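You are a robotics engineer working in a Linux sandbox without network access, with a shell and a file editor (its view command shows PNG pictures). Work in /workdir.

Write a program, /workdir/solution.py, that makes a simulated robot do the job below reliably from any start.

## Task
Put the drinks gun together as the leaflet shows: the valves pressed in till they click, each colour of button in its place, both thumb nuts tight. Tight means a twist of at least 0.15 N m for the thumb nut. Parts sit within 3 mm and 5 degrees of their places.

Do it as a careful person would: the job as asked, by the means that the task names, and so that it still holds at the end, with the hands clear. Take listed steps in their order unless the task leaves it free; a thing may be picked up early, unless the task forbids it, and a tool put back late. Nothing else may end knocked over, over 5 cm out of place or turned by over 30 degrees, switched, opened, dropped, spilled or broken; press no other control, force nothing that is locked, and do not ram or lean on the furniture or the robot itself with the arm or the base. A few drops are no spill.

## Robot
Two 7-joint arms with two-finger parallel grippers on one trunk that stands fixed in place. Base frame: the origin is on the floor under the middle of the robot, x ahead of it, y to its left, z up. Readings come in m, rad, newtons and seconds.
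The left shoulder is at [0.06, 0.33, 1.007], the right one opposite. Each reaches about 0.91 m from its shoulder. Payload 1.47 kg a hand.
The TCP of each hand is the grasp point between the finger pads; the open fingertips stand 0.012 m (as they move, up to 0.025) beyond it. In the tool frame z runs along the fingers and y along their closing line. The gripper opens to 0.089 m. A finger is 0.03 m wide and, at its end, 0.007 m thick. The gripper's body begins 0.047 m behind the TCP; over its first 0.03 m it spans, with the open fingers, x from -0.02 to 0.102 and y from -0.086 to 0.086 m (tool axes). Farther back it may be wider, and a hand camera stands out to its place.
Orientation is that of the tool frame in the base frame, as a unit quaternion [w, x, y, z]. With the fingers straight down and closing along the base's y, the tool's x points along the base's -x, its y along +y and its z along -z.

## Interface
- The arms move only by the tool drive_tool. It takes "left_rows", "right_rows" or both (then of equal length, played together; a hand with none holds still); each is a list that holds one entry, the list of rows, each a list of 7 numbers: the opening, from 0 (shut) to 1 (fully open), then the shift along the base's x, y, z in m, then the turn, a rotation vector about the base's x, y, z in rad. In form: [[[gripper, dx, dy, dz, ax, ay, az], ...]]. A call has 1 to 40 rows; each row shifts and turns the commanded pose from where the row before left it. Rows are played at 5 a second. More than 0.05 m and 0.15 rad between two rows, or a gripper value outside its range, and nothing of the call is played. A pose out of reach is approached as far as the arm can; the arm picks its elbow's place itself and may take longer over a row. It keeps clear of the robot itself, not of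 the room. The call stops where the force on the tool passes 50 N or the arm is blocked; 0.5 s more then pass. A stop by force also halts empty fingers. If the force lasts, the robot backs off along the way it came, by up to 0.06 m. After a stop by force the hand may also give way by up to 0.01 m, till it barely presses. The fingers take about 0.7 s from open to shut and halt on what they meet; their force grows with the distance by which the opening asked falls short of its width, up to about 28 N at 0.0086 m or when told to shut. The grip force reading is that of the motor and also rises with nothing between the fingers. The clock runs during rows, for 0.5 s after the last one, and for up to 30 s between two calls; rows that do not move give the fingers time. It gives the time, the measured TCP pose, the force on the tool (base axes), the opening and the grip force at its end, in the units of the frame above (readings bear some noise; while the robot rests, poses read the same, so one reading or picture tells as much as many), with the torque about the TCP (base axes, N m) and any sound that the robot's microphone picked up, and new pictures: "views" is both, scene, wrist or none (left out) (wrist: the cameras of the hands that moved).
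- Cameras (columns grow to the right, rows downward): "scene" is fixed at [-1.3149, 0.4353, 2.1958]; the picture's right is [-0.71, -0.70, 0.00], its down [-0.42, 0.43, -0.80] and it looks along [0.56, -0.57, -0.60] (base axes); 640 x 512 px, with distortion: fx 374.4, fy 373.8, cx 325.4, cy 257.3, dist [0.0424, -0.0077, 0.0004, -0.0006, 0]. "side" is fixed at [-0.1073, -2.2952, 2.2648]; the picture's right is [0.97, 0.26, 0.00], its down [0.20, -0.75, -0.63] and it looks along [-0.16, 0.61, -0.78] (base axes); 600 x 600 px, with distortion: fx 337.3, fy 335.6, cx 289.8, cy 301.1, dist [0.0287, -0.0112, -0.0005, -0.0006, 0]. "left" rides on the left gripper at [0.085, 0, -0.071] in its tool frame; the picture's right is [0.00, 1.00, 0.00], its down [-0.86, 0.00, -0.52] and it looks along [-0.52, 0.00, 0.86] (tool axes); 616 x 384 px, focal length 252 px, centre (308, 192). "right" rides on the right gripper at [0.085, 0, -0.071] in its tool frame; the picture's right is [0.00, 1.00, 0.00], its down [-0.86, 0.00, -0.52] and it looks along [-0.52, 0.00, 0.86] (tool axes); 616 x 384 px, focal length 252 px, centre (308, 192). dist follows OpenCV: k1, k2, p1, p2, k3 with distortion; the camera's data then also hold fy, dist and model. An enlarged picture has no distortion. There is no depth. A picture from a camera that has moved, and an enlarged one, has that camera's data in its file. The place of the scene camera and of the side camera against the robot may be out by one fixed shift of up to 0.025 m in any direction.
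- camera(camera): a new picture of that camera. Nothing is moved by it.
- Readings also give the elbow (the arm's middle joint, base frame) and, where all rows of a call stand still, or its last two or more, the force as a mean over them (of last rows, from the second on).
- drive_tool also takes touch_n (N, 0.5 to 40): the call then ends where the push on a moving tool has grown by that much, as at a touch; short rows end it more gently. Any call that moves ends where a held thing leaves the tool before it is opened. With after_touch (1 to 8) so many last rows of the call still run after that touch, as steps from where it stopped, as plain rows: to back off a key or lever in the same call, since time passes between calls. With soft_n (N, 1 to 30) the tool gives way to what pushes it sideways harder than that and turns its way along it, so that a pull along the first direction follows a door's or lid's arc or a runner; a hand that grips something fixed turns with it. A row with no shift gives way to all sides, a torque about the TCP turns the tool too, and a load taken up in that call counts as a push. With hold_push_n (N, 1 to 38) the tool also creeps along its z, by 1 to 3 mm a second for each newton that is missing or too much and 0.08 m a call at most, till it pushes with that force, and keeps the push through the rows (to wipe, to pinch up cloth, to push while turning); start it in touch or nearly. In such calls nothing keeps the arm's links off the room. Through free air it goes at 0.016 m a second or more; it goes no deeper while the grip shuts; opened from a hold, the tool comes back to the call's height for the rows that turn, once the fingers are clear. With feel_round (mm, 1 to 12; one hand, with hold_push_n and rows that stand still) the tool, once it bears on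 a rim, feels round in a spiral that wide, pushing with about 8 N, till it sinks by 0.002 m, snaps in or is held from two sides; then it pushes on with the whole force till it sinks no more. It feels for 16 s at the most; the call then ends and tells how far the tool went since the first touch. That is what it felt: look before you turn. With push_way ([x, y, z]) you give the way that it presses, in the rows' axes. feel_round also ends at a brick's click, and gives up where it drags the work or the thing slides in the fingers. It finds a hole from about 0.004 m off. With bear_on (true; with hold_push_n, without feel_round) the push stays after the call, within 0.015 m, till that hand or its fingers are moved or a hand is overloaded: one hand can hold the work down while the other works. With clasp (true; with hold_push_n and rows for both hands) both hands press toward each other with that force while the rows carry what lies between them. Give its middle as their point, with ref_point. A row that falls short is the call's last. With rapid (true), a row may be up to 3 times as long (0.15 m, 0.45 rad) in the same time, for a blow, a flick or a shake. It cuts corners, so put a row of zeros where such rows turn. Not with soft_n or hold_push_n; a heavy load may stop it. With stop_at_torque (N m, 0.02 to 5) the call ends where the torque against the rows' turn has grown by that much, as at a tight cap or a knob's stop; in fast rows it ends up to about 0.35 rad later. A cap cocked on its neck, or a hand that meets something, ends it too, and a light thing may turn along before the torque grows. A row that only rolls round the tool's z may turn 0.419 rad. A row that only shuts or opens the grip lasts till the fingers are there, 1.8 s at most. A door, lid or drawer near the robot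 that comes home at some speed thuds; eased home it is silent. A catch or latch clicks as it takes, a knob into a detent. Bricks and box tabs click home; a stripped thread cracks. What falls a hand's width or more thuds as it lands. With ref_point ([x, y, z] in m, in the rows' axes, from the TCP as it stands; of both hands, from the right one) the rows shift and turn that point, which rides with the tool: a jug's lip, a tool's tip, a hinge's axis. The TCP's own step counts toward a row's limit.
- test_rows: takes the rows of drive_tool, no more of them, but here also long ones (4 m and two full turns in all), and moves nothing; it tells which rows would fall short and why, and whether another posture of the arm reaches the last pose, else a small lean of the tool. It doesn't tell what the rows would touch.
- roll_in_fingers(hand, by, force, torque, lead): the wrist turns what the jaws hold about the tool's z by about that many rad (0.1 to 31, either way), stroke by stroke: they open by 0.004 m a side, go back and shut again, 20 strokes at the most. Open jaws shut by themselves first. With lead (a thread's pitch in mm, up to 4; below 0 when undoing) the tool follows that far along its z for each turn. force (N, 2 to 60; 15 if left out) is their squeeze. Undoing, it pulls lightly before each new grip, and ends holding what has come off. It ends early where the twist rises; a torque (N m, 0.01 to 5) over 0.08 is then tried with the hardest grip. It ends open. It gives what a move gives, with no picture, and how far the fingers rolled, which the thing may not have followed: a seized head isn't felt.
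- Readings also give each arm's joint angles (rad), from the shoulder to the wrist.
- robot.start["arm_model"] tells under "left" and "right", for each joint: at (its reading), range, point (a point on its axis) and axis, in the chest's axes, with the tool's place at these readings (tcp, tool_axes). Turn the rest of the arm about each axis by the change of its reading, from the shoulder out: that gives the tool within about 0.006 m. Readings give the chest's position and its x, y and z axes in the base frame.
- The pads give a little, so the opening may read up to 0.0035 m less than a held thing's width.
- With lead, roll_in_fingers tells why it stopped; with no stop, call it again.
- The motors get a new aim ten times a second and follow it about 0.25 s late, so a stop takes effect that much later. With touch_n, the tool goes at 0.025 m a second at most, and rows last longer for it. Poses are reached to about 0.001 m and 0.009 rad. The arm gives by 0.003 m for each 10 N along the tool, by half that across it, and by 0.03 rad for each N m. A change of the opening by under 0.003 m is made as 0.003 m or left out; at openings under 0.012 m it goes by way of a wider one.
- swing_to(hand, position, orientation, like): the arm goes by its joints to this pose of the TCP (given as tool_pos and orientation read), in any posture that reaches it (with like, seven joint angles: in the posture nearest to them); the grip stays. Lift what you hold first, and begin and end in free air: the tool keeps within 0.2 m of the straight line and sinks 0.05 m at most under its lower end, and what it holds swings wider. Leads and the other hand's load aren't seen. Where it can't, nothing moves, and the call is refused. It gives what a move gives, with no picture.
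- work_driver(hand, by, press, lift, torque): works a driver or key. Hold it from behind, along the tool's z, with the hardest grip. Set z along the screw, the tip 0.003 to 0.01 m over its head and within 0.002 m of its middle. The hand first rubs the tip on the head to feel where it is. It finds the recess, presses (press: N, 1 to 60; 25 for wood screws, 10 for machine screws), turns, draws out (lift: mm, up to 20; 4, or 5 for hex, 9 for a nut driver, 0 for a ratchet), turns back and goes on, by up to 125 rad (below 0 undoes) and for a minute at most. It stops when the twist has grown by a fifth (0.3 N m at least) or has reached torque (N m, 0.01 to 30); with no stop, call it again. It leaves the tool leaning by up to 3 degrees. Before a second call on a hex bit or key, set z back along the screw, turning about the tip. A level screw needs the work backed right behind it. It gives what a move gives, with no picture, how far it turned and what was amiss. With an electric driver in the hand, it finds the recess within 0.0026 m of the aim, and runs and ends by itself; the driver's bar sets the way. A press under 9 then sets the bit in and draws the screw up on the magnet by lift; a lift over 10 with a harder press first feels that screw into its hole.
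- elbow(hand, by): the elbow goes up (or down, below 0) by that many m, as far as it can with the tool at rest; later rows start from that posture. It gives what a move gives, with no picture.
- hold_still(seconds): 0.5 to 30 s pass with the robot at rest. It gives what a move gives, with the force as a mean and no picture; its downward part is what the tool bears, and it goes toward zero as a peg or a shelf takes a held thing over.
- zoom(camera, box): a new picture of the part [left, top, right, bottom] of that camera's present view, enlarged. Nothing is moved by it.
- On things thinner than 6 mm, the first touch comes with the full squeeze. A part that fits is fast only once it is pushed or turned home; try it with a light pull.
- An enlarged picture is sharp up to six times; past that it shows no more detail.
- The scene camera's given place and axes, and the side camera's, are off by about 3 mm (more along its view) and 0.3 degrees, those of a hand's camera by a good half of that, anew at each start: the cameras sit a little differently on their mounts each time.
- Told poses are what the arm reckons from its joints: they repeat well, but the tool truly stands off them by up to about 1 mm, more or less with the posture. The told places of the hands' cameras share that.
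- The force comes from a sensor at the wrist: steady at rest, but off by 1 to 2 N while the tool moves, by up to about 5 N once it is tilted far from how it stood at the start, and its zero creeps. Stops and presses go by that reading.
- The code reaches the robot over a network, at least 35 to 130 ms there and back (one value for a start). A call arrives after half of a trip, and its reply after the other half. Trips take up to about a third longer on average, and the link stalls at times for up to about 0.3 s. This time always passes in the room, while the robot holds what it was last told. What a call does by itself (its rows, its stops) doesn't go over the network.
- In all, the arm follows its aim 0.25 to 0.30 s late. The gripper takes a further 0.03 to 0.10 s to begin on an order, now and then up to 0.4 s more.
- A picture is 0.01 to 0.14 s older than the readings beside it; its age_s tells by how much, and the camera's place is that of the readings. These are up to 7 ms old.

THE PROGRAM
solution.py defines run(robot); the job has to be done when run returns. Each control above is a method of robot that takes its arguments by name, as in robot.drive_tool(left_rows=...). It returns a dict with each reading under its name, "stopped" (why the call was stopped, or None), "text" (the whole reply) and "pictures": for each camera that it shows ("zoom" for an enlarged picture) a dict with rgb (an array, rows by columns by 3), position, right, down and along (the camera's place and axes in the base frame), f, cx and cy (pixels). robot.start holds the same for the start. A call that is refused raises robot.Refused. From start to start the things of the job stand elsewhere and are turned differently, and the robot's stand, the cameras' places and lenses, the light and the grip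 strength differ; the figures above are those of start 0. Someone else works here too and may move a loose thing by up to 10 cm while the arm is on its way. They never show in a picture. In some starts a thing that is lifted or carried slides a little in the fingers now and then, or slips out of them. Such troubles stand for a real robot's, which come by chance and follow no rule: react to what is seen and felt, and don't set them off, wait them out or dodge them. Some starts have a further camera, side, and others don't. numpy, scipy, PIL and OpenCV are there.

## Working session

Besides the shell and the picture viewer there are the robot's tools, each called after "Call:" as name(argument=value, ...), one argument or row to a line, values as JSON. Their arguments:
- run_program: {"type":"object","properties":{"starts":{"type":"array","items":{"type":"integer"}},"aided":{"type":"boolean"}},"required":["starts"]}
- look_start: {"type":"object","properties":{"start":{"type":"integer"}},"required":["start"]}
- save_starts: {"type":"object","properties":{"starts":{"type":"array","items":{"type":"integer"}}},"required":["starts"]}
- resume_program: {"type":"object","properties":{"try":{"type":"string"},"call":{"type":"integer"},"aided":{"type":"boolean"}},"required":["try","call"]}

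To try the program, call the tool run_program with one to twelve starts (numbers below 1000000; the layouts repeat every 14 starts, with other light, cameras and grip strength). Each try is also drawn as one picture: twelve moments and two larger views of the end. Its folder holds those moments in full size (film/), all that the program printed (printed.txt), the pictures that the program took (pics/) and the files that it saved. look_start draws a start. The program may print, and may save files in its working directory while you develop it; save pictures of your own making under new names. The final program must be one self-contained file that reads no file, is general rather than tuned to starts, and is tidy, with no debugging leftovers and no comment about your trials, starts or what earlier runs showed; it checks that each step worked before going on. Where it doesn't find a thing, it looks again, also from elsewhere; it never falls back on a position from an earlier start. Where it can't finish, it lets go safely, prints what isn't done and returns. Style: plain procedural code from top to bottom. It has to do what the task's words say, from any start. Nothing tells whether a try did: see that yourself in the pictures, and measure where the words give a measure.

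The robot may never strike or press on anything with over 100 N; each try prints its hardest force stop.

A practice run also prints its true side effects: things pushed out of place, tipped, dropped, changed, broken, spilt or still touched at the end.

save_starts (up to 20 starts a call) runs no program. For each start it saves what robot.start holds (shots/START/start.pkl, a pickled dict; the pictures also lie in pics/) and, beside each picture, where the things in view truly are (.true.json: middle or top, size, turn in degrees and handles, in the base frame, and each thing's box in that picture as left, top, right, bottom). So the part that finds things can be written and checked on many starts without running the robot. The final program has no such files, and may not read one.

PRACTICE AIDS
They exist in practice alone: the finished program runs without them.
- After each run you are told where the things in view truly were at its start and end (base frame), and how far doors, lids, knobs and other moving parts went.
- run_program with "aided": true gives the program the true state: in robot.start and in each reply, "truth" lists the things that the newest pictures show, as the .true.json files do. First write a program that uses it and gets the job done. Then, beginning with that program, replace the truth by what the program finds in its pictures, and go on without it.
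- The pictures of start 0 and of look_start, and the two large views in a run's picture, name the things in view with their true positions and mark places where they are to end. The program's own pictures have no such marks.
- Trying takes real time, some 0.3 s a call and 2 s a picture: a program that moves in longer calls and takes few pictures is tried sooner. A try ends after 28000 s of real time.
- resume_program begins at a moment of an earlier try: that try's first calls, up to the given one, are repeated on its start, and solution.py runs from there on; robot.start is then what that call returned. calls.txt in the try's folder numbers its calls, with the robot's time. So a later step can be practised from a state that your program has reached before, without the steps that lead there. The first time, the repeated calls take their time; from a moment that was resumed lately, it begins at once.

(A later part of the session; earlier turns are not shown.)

```bash
cd /workdir && cat src/e_plan.py src/f_search.py
```

```text
# ---------------------------------------------------------------- room and reach

def hand_points(opening):
    """Points on the hand's outline, in the tool frame."""
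    tip, points = fingertip(opening), []
    outline = [(x, 0.0) for x in np.arange(-15, 16, 3.0)]
    outline += [(way * (15 + 2 * (back > 40)), back) for way in (-1, 1) for back in np.arange(3, 88, 4.0)]
    for x, back in outline:
        thickness = np.interp(back, [0, 6, 30, 45, 55, 76, 90], [7.5, 12, 16, 34, 45, 45, 35])
        points += [(x * MM, side * (opening / 2 + out * MM), tip - back * MM)
                   for side in (1, -1) for out in (0, thickness / 2, thickness)]
    points += [(x, y, z) for x in np.linspace(-0.02, 0.102, 9) for y in (-0.035, 0, 0.035) for z in (-0.047, -0.1)]
    rings = [circle(0, 0, z, radius, 16)[:, :3] for radius, z in ((0.04, -0.085), (0.05, -0.13), (0.052, -0.19))]
    return np.vstack([points] + rings)


def pad_points(opening):
    """Points on the edges of the two pads, in the tool frame."""
    points = hand_points(opening)
    return points[(np.abs(points[:, 1]) < opening / 2 + 0.1 * MM) & (points[:, 2] > -0.01)]


def load_points():
    """Points on the held part's outline, in the tool frame."""
    place, axes = state["held"]["in_hand"]
    return place + part_points(state["held"]["kind"]) @ axes.T


def block(place, yaw, half, top, radius=0.0, bottom=0.0):
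    """An obstacle: a level box with its upright edges rounded by radius."""
    return [place[0], place[1], yaw, half[0], half[1], radius, bottom, top]


def part_blocks(kind, place, axes):
    """A part in any pose as a few blocks."""
    if kind in PLATES:
        pieces = 1 if axes[2, 2] > 0.999 else 6
        half = np.append(PLATE_HALF / [pieces, pieces / 2 if pieces > 1 else 1], part_height(kind) / 2)
        middles = itertools.product(*[np.arange(h - whole, whole, 2 * h) for h, whole in zip(half, PLATE_HALF)], half[2:])
        extent = np.abs(about_z(-yaw_of(axes)) @ axes) @ half
        return [block(middle, yaw_of(axes), extent, middle[2] + extent[2], 0, middle[2] - extent[2])
                for middle in place + np.array(list(middles)) @ axes.T]
    axis, blocks = axes[:, 2], []
    lean, rise = np.hypot(*axis[:2]), abs(axis[2])
    for radius, bottom, top in STACKS[kind]:
        middle, half = place + axis * (bottom + top) / 2, (top - bottom) / 2
        extent = half * rise + radius * lean
        blocks.append(block(middle, np.arctan2(axis[1], axis[0]), (half * lean, radius * (1 - rise)),
                            middle[2] + extent, radius * rise, middle[2] - extent))
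    return blocks


def obstacles(without=None):
    """The table with all that is known to stand on it, but for one loose part."""
    if state["gun"] is None:
        return np.array([block((0, 0), 0, (9, 9), USUAL_TABLE_HEIGHT + 0.12)])
    (_, _, level), axes = state["gun"]
    blocks = [block((0, 0), 0, (9, 9), table_height())] + sum(state["fixtures"].values(), [])
    blocks += [block(on_gun([x, y, 0]), yaw_of(axes), half, level + top, 0, level + bottom)
               for x, y, *half, top, bottom in GUN_BLOCKS]
    blocks += [block(stud, 0, (0, 0), level + STUD_HEIGHT, 3 * MM, level) for stud in on_gun(STUDS)]
    for kind, seat in state["built"]:
        blocks += part_blocks(kind, on_gun(seat), axes)
    for part in state["loose"]:
        if part is not without:
            blocks += part_blocks(part["kind"], *part["pose"])
    return np.array(blocks)


def solid(blocks):
    """The same blocks with no space under them, as they are met from above."""
    return blocks * [1, 1, 1, 1, 1, 1, 0, 1]


def surroundings():
    """What stands round the kit is not mapped, so the hands had better stay high there."""
    return np.array([block(on_gun([x, y, 0]), yaw_of(state["gun"][1]), (0.3, 0.3), table_height() + 0.08)
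                     for x, y in ((0.1, 0.57), (0.1, -0.57), (0.4, 0))])


def gaps(points, blocks):
    """How far each point is from each block; below zero inside it."""
    x, y, yaw, half_x, half_y, radius, bottom, top = blocks.T
    dx, dy = points[..., :1] - x, points[..., 1:2] - y
    along = np.abs(dx * np.cos(yaw) + dy * np.sin(yaw)) - half_x
    across = np.abs(dy * np.cos(yaw) - dx * np.sin(yaw)) - half_y
    beside = np.hypot(along.clip(0), across.clip(0)) + np.maximum(along, across).clip(None, 0) - radius
    above = np.maximum(points[..., 2:] - top, bottom - points[..., 2:])
    return np.hypot(beside.clip(0), above.clip(0)) + np.maximum(beside, above).clip(None, 0)


def room(points, target, blocks):
    """The least gap between the blocks and points that ride with the tool."""
    return gaps(target[0] + points @ target[1].T, blocks).min()


def bearing(hand, place):
    offset = place - state["shoulder"][hand]
    return np.arctan2(offset[1], offset[0])


def reach_cost(hand, target):
    """How awkward a pose is for an arm: stretched, folded or twisted. Infinite if out of reach."""
    wrist = target[0] - 0.247 * target[1][:, 2] - state["shoulder"][hand]
    along = wrist @ target[1][:, 2]
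    distance = np.hypot(along, np.sqrt(wrist @ wrist - along ** 2) - 0.076)
    twist = wrap(yaw_of(target[1]) - bearing(hand, target[0]))
    most = 2.5 - 1.5 * np.hypot(*target[1][:2, 2])
    if not 0.13 < distance < 0.637 or abs(twist) > most:
        return np.inf
    return max(0, (distance - 0.61) / 0.02, (0.2 - distance) / 0.03) ** 2 + 1.8 * (twist / most) ** 2


def crowding(points, target, blocks):
    """The cost of a pose that is tight for room, off the mapped area or has failed before; infinite if blocked."""
    placed = target[0] + points @ target[1].T
    gap = gaps(placed, blocks).min()
    if gap < 0.5 * MM:
        return np.inf
    sideways = gaps(placed, blocks + [0, 0, 0, 0, 0, 0, 0, -MM]).min()
    outside = np.clip(-gaps(placed, surroundings()).min() / (3 * MM), 0, 8)
    failed = sum(np.linalg.norm(target[0] - place) < 0.008 and np.linalg.norm(target[1] - axes) < 0.25
                 for place, axes in state["mishaps"])
    return max(0, 2.5 - gap / (2 * MM)) ** 2 + 12 * max(0, 2 - sideways / MM) + outside + 15 * failed


def pose_cost(hand, target, points, blocks):
    """How awkward it is to come straight down to a pose; infinite if it can't be done."""
    cost = max(reach_cost(hand, target), reach_cost(hand, raised(target, 0.05)))
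    return cost + crowding(points, target, solid(blocks)) if np.isfinite(cost) else cost


def reachable(hand, poses):
    reply = call("test_rows", **{f"{hand}_rows": [rows_through(hand, poses, 0.2, 0.6)]})
    return "every row is in reach" in reply["text"]


def between(a, b, share):
    return a[0] + share * (b[0] - a[0]), turn(share * Rotation.from_matrix(b[1] @ a[1].T).as_rotvec()) @ a[1]


def steps_along(path):
    return (between(a, b, share) for a, b in zip(path, path[1:]) for share in
            np.linspace(0, 1, 3 + int(np.linalg.norm(b[0] - a[0]) / 0.012 + np.linalg.norm(b[1] - a[1]) / 0.2)))


def swing(hand, target):
    """Go by the joints to a pose, with the elbow up and the wrist in the middle of its range."""
    like = EASY_POSTURE.copy()
    like[0] = bearing(hand, target[0]) * state["arm_model"][hand]["axis"][0][2]
    call("swing_to", hand=hand, position=[float(v) for v in target[0]], like=[float(v) for v in like],
         orientation=[float(v) for v in np.roll(Rotation.from_matrix(target[1]).as_quat(), 1)])
    state["aim"][hand] = pose(hand)


def cramped(hand):
    """Whether the arm has wound a joint, other than the elbow, up to its end."""
    (low, high), angles = np.array(state["arm_model"][hand]["range"]).T, reading(hand, "joint angles")
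    return np.delete(np.minimum(angles - low, high - angles), 3).min() < 0.08


def travel(hand, goal):
    """Go to a pose by the lowest simple path on which the hand and its load clear everything.

    If the arm can't follow it, or ends up cramped, it swings there from above in an easy posture.
    """
    start, blocks, held = state["aim"][hand], obstacles(), state["held"]
    if state["gun"] is not None:
        blocks = np.vstack([blocks, surroundings()])
    points = hand_points(state["jaws"][hand])
    if held:
        points = np.vstack([hand_points(held["width"]), load_points()])
    needed = min(18 * MM, 0.9 * room(points, start, blocks), 0.9 * room(points, goal, blocks))

    def via(share, level):
        place, axes = between(start, goal, share)
        return np.append(place[:2], level), axes

    low = max(start[0][2], goal[0][2])
    high = max(low, blocks[:, -1].max() + 0.085)
    paths = [[goal]] + [[via(share, low), goal] for share in (0.7, 0.4, 0.0)]
    paths += [[via(a, level), via(b, level), goal] for level in (low, (low + high) / 2, high)
              for a, b in ((0.3, 0.7), (0.0, 0.7), (0.3, 1.0), (0.0, 1.0))]
    for path in paths:
        if all(room(points, step, blocks) >= needed for step in steps_along([start] + path)):
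            break
    pace = 0.03 if held else 0.04
    if reachable(hand, path):
        if go(hand, *path, pace=pace, settle=2):
            raise Trouble(f"the {hand} hand met something on its way")
        if not cramped(hand) and np.linalg.norm(pose(hand)[0] - goal[0]) < 8 * MM:
            return
    go(hand, raised(pose(hand), high + 0.04 - pose(hand)[0][2]), pace=pace)
    swing(hand, via(1.0, high + 0.04))
    move(hand, goal, pace=pace, settle=2)


def park(hand):
    """Take a hand up and back beside the trunk."""
    state["jaws"][hand] = FULL_OPENING
    shoulder, (place, axes) = state["shoulder"][hand], state["aim"][hand]
    if place[2] < shoulder[2] - 0.05:
        go(hand, (np.append(place[:2], shoulder[2] - 0.05), axes))
    swing(hand, (shoulder + [0.3, 0.15 * shoulder[1], 0.03], leaning(0, 0.5)))


def use(hand):
    """One hand works at a time; the other one waits out of its way."""
    if state["working"] not in (None, hand):
        park(state["working"])
    state["working"] = hand


# ---------------------------------------------------------------- looking round

def look_down(point, height, yaw, hand=None):
    """Bring a camera with open fingers over a point, so that it looks straight down. Gives the hand."""
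    options = []
    for candidate, back, swivel, higher in itertools.product([hand] if hand else HANDS, (0.05, 0.09, 0.14),
                                                             (0, 0.4, -0.4), (0, 0.04, 0.08)):
        axes = leaning(yaw + swivel, 0.54 + (back - 0.05) / height)
        target = point - back * heading(yaw + swivel) + (height + higher) * UP - axes @ CAMERA_PLACE, axes
        cost = 30 * back + 5 * abs(swivel) + 15 * higher + 3 * (candidate != state["working"])
        cost += reach_cost(candidate, target)
        if np.isfinite(cost) and (state["gun"] is None or room(hand_points(FULL_OPENING), target, obstacles()) > 0.015):
            options.append((cost, candidate, target))
    for _, hand, target in sorted(options, key=lambda option: option[0])[:16:3]:
        use(hand)
        state["jaws"][hand] = FULL_OPENING
        try:
            travel(hand, target)
        except Trouble:
            continue
        if hand not in state["calibrated"]:
            calibrate_camera(hand)
        return hand
    raise Trouble("a place to look at is out of reach")


def gun_at(place, yaw):
    """Take a near look at a hole pattern. Gives the gun's pose if that is what it is."""
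    yaw = wrap(yaw - np.arctan2(place[1], place[0]), np.pi) + np.arctan2(place[1], place[0])
    hand = look_down(place, 0.22, yaw)
    pic = look(hand, place, 0.22)
    model = in_view(pic, moved(work_model(), place, about_z(yaw)))
    shift, rotation, support = fit_edges([(pic, model)], place, [slide(axis, 9 * MM) for axis in np.eye(3)]
                                         + [spin(UP, 0.05)], step=1.2 * MM)
    place, axes = place + shift, rotation @ about_z(yaw)
    ends = [np.median(colours_at(pic, disc(place + way * 0.085 * axes[:, 0], 0.01))) for way in (-1, 1)]
    log("gun_at", place / MM, np.degrees(yaw_of(axes)), support, np.array(ends))  #DEV
    if support < 0.55 or min(ends) > 0.8:
        return None
    return place, axes @ about_z(np.pi * np.argmin(ends))


def find_gun():
    """Search the space before the robot for the gun's six bores, first where the hands point."""
    middle = pose("left")[0] + pose("right")[0]
    ahead = np.arctan2(middle[1], middle[0])
    for hand in HANDS:
        park(hand)
    for swivel, distance in itertools.product((0, 0.5, -0.5, 1.0, -1.0), (0.68, 0.5)):
        point = distance * heading(ahead + swivel) + (USUAL_TABLE_HEIGHT + GUN_HEIGHT) * UP
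        pic = look(look_down(point, 0.27, ahead + swivel))
        patterns = hole_patterns(pic, point[2], 7.8 * MM)
        log("patterns", [(round(s, 2), np.round(p, 3)) for s, p, _ in patterns])  #DEV
        for _, place, yaw in [pattern for pattern in patterns if pattern[0] > 0.4][:2]:
            state["gun"] = gun_at(place, yaw)
            if state["gun"] is not None:
                return
    raise Trouble("the gun was not found")


def feel_gun_height():
    """Touch the gun between its bores with each hand that reaches it.

    That tells its height, and the table's, better than a picture, and how far the two arms' readings differ.
    """
    first = state["working"]
    for hand in sorted(HANDS, key=lambda hand: hand != first):
        target = corner_pose(on_gun([12.5 * MM, 0, 0]), yaw_of(state["gun"][1]), 0.66, 0.0)
        if hand != first and not np.isfinite(reach_cost(hand, raised(target, 0.045))):
            continue
        use(hand)
        state["jaws"][hand] = 0.0
        travel(hand, raised(target, 0.06))
        move(hand, raised(target, 8 * MM), settle=1)
        if not feel_down(hand, 18 * MM):
            raise Trouble("the gun is not where it was seen")
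        error = pose(hand)[0][2] - target[0][2] - 0.4 * MM
        if hand == first:
            state["gun"] = raised(state["gun"], error)
        else:
            state["sag"][hand], state["aim"][hand] = error, raised(state["aim"][hand], -error)
        log("gun height", hand, state["gun"][0][2] / MM, error / MM)  #DEV
        lift(hand, 0.05, pace=0.025)


def inspect_gun(hand, yaw):
    """Measure the gun's place anew, for it has some play in its stand. Gives the picture."""
    place, axes = state["gun"]
    look_down(place + 0.025 * heading(yaw), 0.19, yaw, hand)
    pic = look(hand, place, 0.15)
    freedoms = level_slides(4 * MM) + [spin(UP, 0.02)] * all(kind == "valve" for kind, _ in state["built"])
    shift, rotation, support = fit_edges([(pic, in_view(pic, moved(work_model(), place, axes)))], place, freedoms)
    log("gun", shift / MM, yaw_of(rotation), support, (place + shift) / MM)  #DEV
    if support > 0.4:
        state["gun"], state["seen_from"] = (place + shift, rotation @ axes), (hand, yaw)
    return pic


def look_over(views):
    """Pictures of the table from some viewpoints, each with the first one that was taken from there."""
    pairs = []
    for view in views:
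        x, y, height, aim, span = view
        first = state["first_views"].get(view, {})
        try:
            hand = look_down(on_gun([x, y, -GUN_HEIGHT]), height, yaw_of(state["gun"][1]), first.get("hand"))
        except Trouble:
            continue
        pic = look(hand, on_gun([x, aim, -GUN_HEIGHT]), span)
        pairs.append((pic, state["first_views"].setdefault(view, pic)))
    return pairs


def known_parts():
    """The kind and pose of each part that is known to be loose or built in."""
    return ([(part["kind"], *part["pose"]) for part in state["loose"]]
            + [(kind, on_gun(seat), state["gun"][1]) for kind, seat in state["built"]])


def missing(name):
    return state["wanted"].count(name) > sum(part["name"] == name for part in state["loose"])


def note_laid_out(part):
    """Add a part of the kit as it is laid out to the loose ones, with the rest that it lies on."""
    kind, (place, axes), fixtures = part["kind"], part["pose"], state["fixtures"]
    state["fixtures"] = {}
    taken = gaps(place[None], solid(obstacles()[1:])).min() < 4 * MM
    state["fixtures"] = fixtures
    in_rack = "rack" in fixtures and gaps(place[None], np.array(fixtures["rack"])).min() < 0
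    if taken or not missing(part["name"]) or (in_rack and kind != "valve"):
        return
    if kind in PLATES:
        place[2] = table_height() + REST_HEIGHT
        fixtures[kind] = [block(place + axes @ [x, 0, 0], yaw_of(axes), half, place[2]) for x, half in
                          ((0.038, (0.005, 0.039)), (-0.038, (0.005, 0.039)), (0, (0.038, 0.005)))]
    elif "rack" in fixtures and not in_rack:
        place[2] = table_height()
    state["loose"].append(part)


def survey_kit():
    """Find the parts as they are laid out on both sides of the gun."""
    pics = [pic for pic, _ in look_over(USUAL_VIEWS) if pic["eye"][2] > table_height() + 0.28]
    racks = [rack for pic in pics for rack in racks_in(pic)]
    if racks:
        state["fixtures"]["rack"] = [max(racks, key=lambda rack: rack[3] * rack[4])]
    found = [part for pic in pics for part in plates_in(pic) + round_parts_in(pic)]
    for part in sorted(found, key=lambda part: (part["kind"] not in PLATES, -part["support"])):
        note_laid_out(part)
    log("loose", *[f"{p['name'][:6]}{np.round(p['pose'][0] / MM)}{p['support']:.2f}" for p in state["loose"]])  #DEV
```

```bash
cd /workdir && cat src/g_handle.py src/h_job.py
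```

```text
# ---------------------------------------------------------------- taking and placing

def grip_pose(kind, place, yaw, tilt, shift=0.0, roll=0.0, higher=0.0):
    """The tool's pose for holding an upright part whose foot is at place."""
    grip = GRIPS[kind]
    corner = place + (grip["height"] + higher) * UP + (shift - grip["behind"]) * heading(yaw)
    return corner_pose(corner, yaw, tilt, grip["width"], roll)


def pick_pose(part, angle, style):
    """The tool's pose for taking a part as it lies, turned by angle from the part's own yaw."""
    (place, axes), (offset, tool) = part["pose"], grip_pose(part["kind"], np.zeros(3), angle, *style)
    return place + axes @ offset, axes @ tool


def plans_for(part, seats, hand):
    """The ways for a hand to take a part and to put it on one of the seats, each with its cost.

    A plate close to the gun is taken off its middle or with the hand rolled away, one that lies flat higher up.
    """
    kind, blocks = part["kind"], obstacles(part)
    taking, leaving = hand_points(GRIPS[kind]["take"]), hand_points(GRIPS[kind]["release"])
    turns, shifts, rolls, heights = np.radians(np.arange(-180, 180, 15)), [0], [0], [0]
    if kind in PLATES:
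        turns, shifts, rolls = (0, np.pi), (0, -0.01, 0.01), (0, -0.08, 0.08, -0.16, 0.16, -0.24, 0.24)
        heights = [0, 1.3 * MM - GRIPS[kind]["height"]]
    for style in itertools.product((0.45, 0.55, 0.65, 0.75), shifts, rolls, heights):
        tilt, shift, roll, higher = style
        base = ((tilt - 0.65) / 0.14) ** 2 + 250 * abs(shift) + 30 * abs(roll) + 2000 * higher
        base += 4 * (hand != state["working"])
        picks = [pick_pose(part, angle, style) for angle in turns]
        pick_costs = [pose_cost(hand, pick, taking, blocks) for pick in picks]
        for seat, end_turn in itertools.product(seats, turns) if np.isfinite(min(pick_costs)) else ():
            foot = on_gun(seat) + (ENTRIES[kind]["deepest"] + 0.04 * abs(roll)) * UP
            yaw = yaw_of(state["gun"][1]) + end_turn
            end = grip_pose(kind, foot, yaw, *style)
            end_cost = pose_cost(hand, end, leaving, blocks)
            if kind == "nut":
                end_cost += reach_cost(hand, grip_pose(kind, foot, yaw - NUT_STROKE, tilt))
            for pick, pick_cost, pick_turn in zip(picks, pick_costs, turns):
                straight = kind in PLATES or (kind == "button" and pick_turn == end_turn)
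                cost = base + pick_cost + end_cost + 0.2 * abs(pick_turn - end_turn)
                cost += 7 * (kind == "button" and not straight)
                if np.isfinite(cost):
                    yield {"cost": cost, "hand": hand, "seat": seat, "style": style, "tilt": tilt, "pick": pick,
                           "pick_turn": pick_turn, "pick_cost": pick_cost, "end": end, "yaw": yaw, "straight": straight}


def best_plan(part, seats):
    """The easiest way to take a part straight to one of the seats, or None."""
    if part["pose"][1][2, 2] < (0.7 if part["kind"] in PLATES else 0.999):
        return None
    plans = sorted((plan for hand in HANDS for plan in plans_for(part, seats, hand)), key=lambda plan: plan["cost"])
    if not plans:
        return None
    hand = plans[0]["hand"]
    use(hand)
    for plan in [plan for plan in plans if plan["hand"] == hand and plan["cost"] < plans[0]["cost"] + 6][:24:3]:
        pick, end = plan["pick"], plan["end"]
        if reachable(hand, [raised(pick, 0.1), pick, raised(pick, 0.1), raised(end, 0.05), end]):
            return plan
    return plans[0]


def measure_loose(hand, part):
    """Measure a part from close above, where the hand now is. Gives whether it shows there."""
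    kind, (place, axes) = part["kind"], part["pose"]
    pic = look(hand, middle_of(kind, place, axes), 0.16 if kind in PLATES else 0.06)
    freedoms = level_slides(6 * MM) + [spin(UP, 0.06)] if kind in PLATES else level_slides(9 * MM)
    fitted, support = match_part([pic], part["name"], part["pose"], freedoms, step=(0.8 if kind in PLATES else 0.5) * MM)
    log("measure", part["name"], (fitted[0] - place) / MM, fitted[0] / MM, support)  #DEV
    if support < (0.5 if kind in PLATES else 0.38):
        return False
    if kind == "button" and axes[2, 2] > 0.999:
        fitted = fitted[0], about_z(label_yaw(pic, fitted[0], yaw_of(axes)))
    part["pose"] = fitted
    return True


def grasp(hand, part, approach, width, slack=3 * MM, in_hand=None):
    """Follow the approach till the open jaws are round a part, and shut them."""
    state["mishaps"].append(approach[-1])
    if go(hand, *approach[1:], pace=5 * MM, touch_n=5):
        raise Trouble("the fingers met something on their way to it")
    shut = set_jaws(hand, 0.0) + MM
    if shut < 6 * MM or abs(shut - width) > slack:
        raise Trouble("the fingers did not shut on it")
    state["mishaps"].pop()
    state["loose"] = [other for other in state["loose"] if other is not part]
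    place, axes = pose(hand)
    in_hand = in_hand or ((part["pose"][0] - place) @ axes, axes.T @ part["pose"][1])
    state["held"] = dict(part, in_hand=in_hand, width=max(width, shut))


def take(part, plan):
    hand, kind, yaw = plan["hand"], part["kind"], yaw_of(part["pose"][1])
    state["jaws"][hand] = GRIPS[kind]["take"]
    travel(hand, raised(plan["pick"], 0.075 if kind in PLATES else 0.04))
    if not measure_loose(hand, part):
        raise Trouble("it is no longer where it was seen")
    label_turn = (yaw_of(part["pose"][1]) - yaw) * (kind == "button")
    target = pick_pose(part, plan["pick_turn"] - label_turn, plan["style"])
    move(hand, raised(target, 0.04), settle=1)
    grasp(hand, part, [raised(target, 0.04), target], GRIPS[kind]["width"])
    move(hand, raised(target, 0.012), raised(target, 0.04), pace=7 * MM)


def holding(hand):
    return bool(state["held"]) and state["jaws"][hand] == 0 and reading(hand, "opening") > 5 * MM


def held_pose(hand):
    (place, axes), (offset, turned) = pose(hand), state["held"]["in_hand"]
    return place + axes @ offset, axes @ turned


def measure_held(hand):
    """See how the part now sits between the pads: it can slide along them and pitch."""
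    if not holding(hand):
        raise Trouble("the part slipped out of the fingers")
    kind, (place, axes), start = state["held"]["kind"], pose(hand), held_pose(hand)
    ahead, side = start[1].T[:2] if kind in PLATES else (heading(yaw_of(axes)), axes[:, 1])
    pic = look(hand, start[0] + part_height(kind) * UP, 0.15 if kind in PLATES else 0.05)
    if kind in PLATES:
        fitted, support = fit_part([pic], kind, *start, [slide(ahead, 8 * MM), slide(side, 0.8 * MM), slide(UP, 3 * MM),
                                                       spin(side, 0.1)], step=0.8 * MM)
        fitted, support = fit_part([pic], kind, *fitted, [slide(side, MM), slide(UP, MM), spin(ahead, 0.1), spin(UP, 0.01)])
    else:
        fitted, support = fit_part([pic], kind, *start, [slide(ahead, 7 * MM), slide(side, MM)])
        pitched, better = fit_part([pic], kind, *fitted, [slide(ahead, 5 * MM), spin(side, 0.25)])
        log("  pitched", (pitched[0] - start[0]) @ ahead / MM, Rotation.from_matrix(pitched[1] @ start[1].T).as_rotvec() @ side, better)  #DEV
        if better > support + 0.04:
            fitted, support = pitched, better
    log("held", np.array([ahead, side, UP]) @ (fitted[0] - start[0]) / MM, np.array([ahead, side, UP]) @ Rotation.from_matrix(fitted[1] @ start[1].T).as_rotvec() / MM, support)  #DEV
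    if support > 0.3:
        state["held"]["in_hand"] = (fitted[0] - place) @ axes, axes.T @ fitted[1]


def seat_pose(plan):
    """The tool's pose that has the held part upright on its seat."""
    offset, turned = state["held"]["in_hand"]
    axes = plan["end"][1]
    axes = Rotation.align_vectors([UP], [axes @ turned[:, 2]])[0].as_matrix() @ axes
    if plan["straight"]:
        askew = wrap(yaw_of(state["gun"][1]) - yaw_of(axes @ turned), np.pi)
        axes = about_z(np.clip(askew, -0.12, 0.12)) @ axes
    return on_gun(plan["seat"]) - axes @ offset, axes


def work_in(hand, kind, level):
    """Sink the held part toward its seat, pushing harder where it sticks. Gives the height left over it."""
    entry = ENTRIES[kind]
    feel_down(hand, pose(hand)[0][2] - level - entry["deepest"])
    for push in entry["pushes"]:
        left = pose(hand)[0][2] - level
        log("left", push, left / MM)  #DEV
        if left < entry["deepest"] + 2 * MM or (push > 8 and left > entry["rim"] - 1.2 * MM):
            break
        bear_down(hand, push)
        if kind in PLATES:
            wiggle(hand)
            if force(hand)[2] < push - 1:
                rest = pose(hand)[0][2] - level - entry["deepest"]
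                go(hand, raised(state["aim"][hand], -rest), pace=1.5 * MM, touch_n=3)
    left = pose(hand)[0][2] - level
    if force(hand)[2] > 2.5:
        bear_down(hand, 0)
    return left


def insert(plan):
    """Work the held part into its seat, a little aside if it lands on the rim. Gives the height left over the seat."""
    hand, kind = plan["hand"], state["held"]["kind"]
    entry = ENTRIES[kind]
    travel(hand, raised(seat_pose(plan), obstacles()[:, -1].max() + 0.015 - on_gun(plan["seat"])[2]))
    for again, aside in enumerate(np.array([(0, 0), (0, 0), (1.5, 0), (-1.5, 0), (0, 1.3), (0, -1.3)]) * MM):
        measure_held(hand)
        place, axes = seat_pose(plan)
        place = place + about_z(plan["yaw"]) @ np.append(aside, 0)
        settle_at(hand, raised((place, axes), entry["rim"] + 5 * MM))
        left = work_in(hand, kind, place[2])
        log("in", left / MM, (pose(hand)[0] - place) / MM)  #DEV
        if left < entry["will do" if again else "well in"] and holding(hand):
            return left
        move(hand, raised(pose(hand), entry["rim"] + 8 * MM - left), pace=6 * MM, settle=1)
    raise Trouble("it would not go into its place")


def release(hand):
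    set_jaws(hand, GRIPS[state["held"]["kind"]]["release"])
    state["held"] = None


# ---------------------------------------------------------------- the job

def feel_top(hand, point, yaw, tilt, above, below, opening=0.0):
    """Touch a level top near point with the fingertips. Gives the pose for point and the height over it."""
    target = corner_pose(point, yaw, tilt, opening)
    state["jaws"][hand] = opening
    move(hand, raised(target, above + 6 * MM), settle=2)
    settle_at(hand, raised(target, above))
    touched = feel_down(hand, above + below)
    height = pose(hand)[0][2] - target[0][2] - 0.4 * MM
    log("top", touched, (pose(hand)[0] - target[0]) / MM)  #DEV
    if not touched:
        raise Trouble("it is not in its place")
    return target, height


def press_home(plan, left):
    """Press a valve that stands in its bore with the shut fingers till it clicks."""
    hand, top = plan["hand"], on_gun(plan["seat"]) + part_height("valve") * UP
    lift(hand, 0.02)
    for _ in range(3):
        target, _ = feel_top(hand, top, plan["yaw"], plan["tilt"], left + 4 * MM, 4 * MM)
        clicked = any("snap" in str(bear_down(hand, push).get("heard")) for push in (14, 21, 27, 33, 38, 43))
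        bear_down(hand, 3)
        height = pose(hand)[0][2] - target[0][2]
        log("pressed", clicked, height / MM)  #DEV
        move(hand, raised(target, 0.03), pace=0.012)
        if height < (3 if clicked else 1.5) * MM:
            return
    raise Trouble("it did not click home")


def pat_down(plan, left):
    """Feel with the fingertips on its long edges whether a plate lies on its seat, and work it down if not."""
    hand, (kind, seat) = plan["hand"], state["built"][-1]
    lift(hand, 0.03)
    for push in (4, 7, 10, 14, 0):
        target, left = feel_top(hand, on_gun(seat) + part_height(kind) * UP, plan["yaw"], plan["tilt"],
                                left + 4 * MM, 3 * MM, opening=0.046)
        if left < 1.5 * MM or not push:
            break
        bear_down(hand, push)
        wiggle(hand)
    move(hand, raised(target, 0.04), pace=0.012)
    if left > 2.8 * MM:
        raise Trouble("it does not lie flat on its seat")


def round_the_stud(stud, start, angle):
    count = int(np.ceil(abs(angle) / 0.11))
    return [(stud + about_z(a) @ (start[0] - stud), about_z(a) @ start[1]) for a in np.linspace(0, angle, count + 1)[1:]]


def start_thread(plan):
    """Turn the nut on its stud under a light push till a light pull no longer lifts it."""
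    hand, stud, start = plan["hand"], held_pose(plan["hand"])[0], pose(plan["hand"])
    for _ in range(9):
        preload = give(hand)[:3, :3] @ (-2.5 * UP)
        stroke = [start] + round_the_stud(stud, start, -NUT_STROKE)
        if go(hand, *[(place + preload, axes) for place, axes in stroke], stop_at_torque=0.25):
            return
        end = stroke[-1]
        go(hand, (end[0] - preload, end[1]), settle=3)
        pull = force(hand)[2]
        log("pull", pull, (pose(hand)[0] - end[0]) / MM)  #DEV
        go(hand, end)
        if pull < -1.2:
            return
        held = state["held"]
        release(hand)
        move(hand, *round_the_stud(stud, end, NUT_STROKE), settle=1)
        set_jaws(hand, 0.0)
        state["held"] = held
        if not holding(hand):
            raise Trouble("the nut fell off its stud")
    raise Trouble("the nut did not take the thread")


def tighten(plan):
    """Spin a started nut down by stroking its rim with the pads, then turn it tight in a grip.

    It is tight once three strokes in a row meet the twist asked. Each is then played to its end
    with the pads slipping, because a hand that was stopped swings back a little.
    """
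    hand, tilt, first = plan["hand"], plan["tilt"], plan["yaw"]
    yaw, foot, opening = first - NUT_STROKE / 2, on_gun(plan["seat"]), GRIPS["nut"]["release"]

    def beside(ahead, left):
        return grip_pose("nut", foot + about_z(yaw) @ [ahead * MM, left * MM, 0], yaw, tilt)

    def spin_down(cycles):
        move(hand, beside(0, 0), pace=0.01)
        strokes = [beside(*corner) for corner in ((-9, -7), (0, -7), (9, -7), (9, 7), (0, 7), (-9, 7))]
        go(hand, beside(-9, 0), *strokes * cycles, beside(-9, 0), beside(0, 0))

    def thread_left():
        move(hand, raised(beside(0, 0), 0.022))
        _, height = feel_top(hand, foot + part_height("nut") * UP, yaw, tilt, 8 * MM, 3 * MM, opening=0.012)
        move(hand, raised(beside(0, 0), 0.022))
        set_jaws(hand, opening)
        return height

    def twist(least):
        start = grip_pose("nut", foot, first, tilt)
        move(hand, start, pace=0.01, settle=1)
        if set_jaws(hand, 0.0) < 0.018:
            raise Trouble("the nut is not on its stud")
        stroke = round_the_stud(foot, start, -NUT_STROKE)
        resisted = "torque" in (go(hand, *stroke, stop_at_torque=least) or "")
        log("stroke", least, resisted, yaw_of(pose(hand)[1]) - first)  #DEV
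        if resisted:
            go(hand, stroke[-1])
        set_jaws(hand, opening)
        return resisted

    spin_down(27)
    for least in (0.22, 0.22, 0.22, 0.2, 0.2, 0.18, 0.16):
        tight = twist(least) and twist(least) and twist(least)
        left = thread_left()
        if tight and left < 2.2 * MM:
            return
        spin_down(int(np.clip(4 + left / (0.25 * MM), 4, 24)))
    raise Trouble("the nut did not come tight")


def check_seated(name, plan):
    """Look at the gun from above: a button or a plate has to show on its seat."""
    kind, seat = state["built"][-1]
    pic = inspect_gun(plan["hand"], plan["yaw"])
    if kind not in ("valve", "nut"):
        place = on_gun(seat)
        (found, _), support = match_part([pic], name, (place, state["gun"][1]), level_slides(4 * MM), step=0.8 * MM)
        log("seated", name, (found - place) / MM, support)  #DEV
        if support < 0.28 or np.linalg.norm(found - place) > 2.8 * MM:
            raise Trouble("it does not sit in its place")


def loose_part(name):
    """The loose part of this name to take next: one that has strayed, else the nearest."""
    parts = [part for part in state["loose"] if part["name"] == name]
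    if not parts:
        raise Trouble("it is nowhere to be seen")
    shoulder = state["shoulder"][state["working"]]
    return min(parts, key=lambda part: np.linalg.norm(part["pose"][0] - shoulder) - ("sure" in part))


def fetch(part, seats):
    """Take a part, after setting it right if it can't be taken well as it lies. Gives the plan for it."""
    for _ in range(8):
        plan = best_plan(part, seats)
        bother = plan["pick_cost"] if plan else np.inf
        grips = best_grips(part) if part["kind"] in STACKS and bother > 14 else []
        least = min([bother - 8] + [grip["cost"] for grip in grips])
        sweep = best_sweep(part) if least > 22 else None
        if sweep and sweep["cost"] < least:
            part = sweep_out(part, sweep)
        elif grips and grips[0]["cost"] + 8 < bother:
            part = set_right(part, grips)
        elif plan:
            log("PLAN", part["name"], plan["hand"], "cost", plan["cost"], bother, plan["style"], "yaws", yaw_of(plan["pick"][1]), plan["yaw"])  #DEV
            hand, yaw = state["seen_from"] or (None, 0.0)
            if hand != plan["hand"] or (part["kind"] in PLATES and abs(wrap(yaw - plan["yaw"])) > 0.3):
                inspect_gun(plan["hand"], plan["yaw"])
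            take(part, plan)
            return plan
        else:
            break
    raise Trouble("no hand has the room and the reach to take it and put it in")


def sits_on(part, seat):
    offset = part["pose"][0] - on_gun(seat)
    return np.hypot(*offset[:2]) < 3.5 * MM and offset[2] < ENTRIES[part["kind"]]["rim"] and part["pose"][1][2, 2] > 0.99


def return_to(part, plan):
    """Come back to a part that already sits on its seat, and grip it if it is a nut. Gives its height over the seat."""
    hand, kind = plan["hand"], part["kind"]
    inspect_gun(hand, plan["yaw"])
    left = part["pose"][0][2] - on_gun(plan["seat"])[2]
    part["pose"] = on_gun(plan["seat"]) + left * UP, part["pose"][1]
    target = grip_pose(kind, part["pose"][0], plan["yaw"], plan["tilt"])
    state["jaws"][hand] = GRIPS[kind]["release"]
    travel(hand, raised(target, 0.04))
    state["loose"] = [other for other in state["loose"] if other is not part]
    if kind == "nut":
        grasp(hand, part, [raised(target, 0.04), target], GRIPS[kind]["width"])
    return left + 2 * MM


def install(name, places):
    """Fetch a part and fit it at a free one of these places; after trouble, look round and try again."""
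    kind, count, plan = kind_of(name), len(state["built"]), None
    seats = [place + SEAT_HEIGHTS[kind] * UP for place in places]
    seats = [seat for seat in seats if not any(np.allclose(seat, taken) for _, taken in state["built"])]
    for attempt in range(9):
        try:
            if attempt:
                back_off()
            if plan and kind == "button" and missing(name):
                state["loose"].append({"kind": kind, "name": name, "pose": (on_gun(plan["seat"]), state["gun"][1])})
            if attempt or missing(name):
                take_stock()
                snapshot()  #DEV
            part = loose_part(name)
            if plan and sits_on(part, plan["seat"]):
                left = return_to(part, plan)
            else:
                plan = fetch(part, seats)
                left = insert(plan)
            if kind == "nut":
                start_thread(plan)
            if state["held"]:
                release(plan["hand"])
            state["built"].append((kind, plan["seat"]))
            if kind == "valve":
                press_home(plan, left)
            elif kind in PLATES:
                pat_down(plan, left)
            elif kind == "nut":
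                tighten(plan)
            else:
                lift(plan["hand"], 0.03)
            check_seated(name, plan)
            state["wanted"].remove(name)
            checkpoint(f"b{count + 1}")  #DEV
            return
        except Trouble as trouble:
            print(f"{name}: {trouble}")
            log("TROUBLE", name, trouble)  #DEV
            del state["built"][count:]
            state["seen_from"] = None
    raise Trouble(f"the {name} could not be fitted")


def stand_clear():
    """Leave the working hand empty and away from the work."""
    if state["working"] and state["gun"] is not None and state["wanted"]:
        with contextlib.suppress(Trouble):
            back_off()
    if state["working"] and not holding(state["working"]):
        with contextlib.suppress(Trouble):
            park(state["working"])


def run(robot):
    steps = [("valve", [bore]) for bore in BORES] + [("retainer", [np.zeros(3)])]
    steps += [(f"{colour} button", [bore]) for colour, bore in zip(LEAFLET_COLOURS, BORES)]
    steps += [("face plate", [np.zeros(3)]), ("nut", STUDS), ("nut", STUDS)]
    begin(robot)
    state["wanted"] = [name for name, _ in steps]
    try:
        find_gun()
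        feel_gun_height()
        survey_kit()
        checkpoint("b0")  #DEV
        for name, places in steps:
            install(name, places)
        print("The drinks gun is put together.")
    except Trouble as trouble:
        print(f"Stopped: {trouble}. Not done: {', '.join(state['wanted'])}.")
    stand_clear()
```

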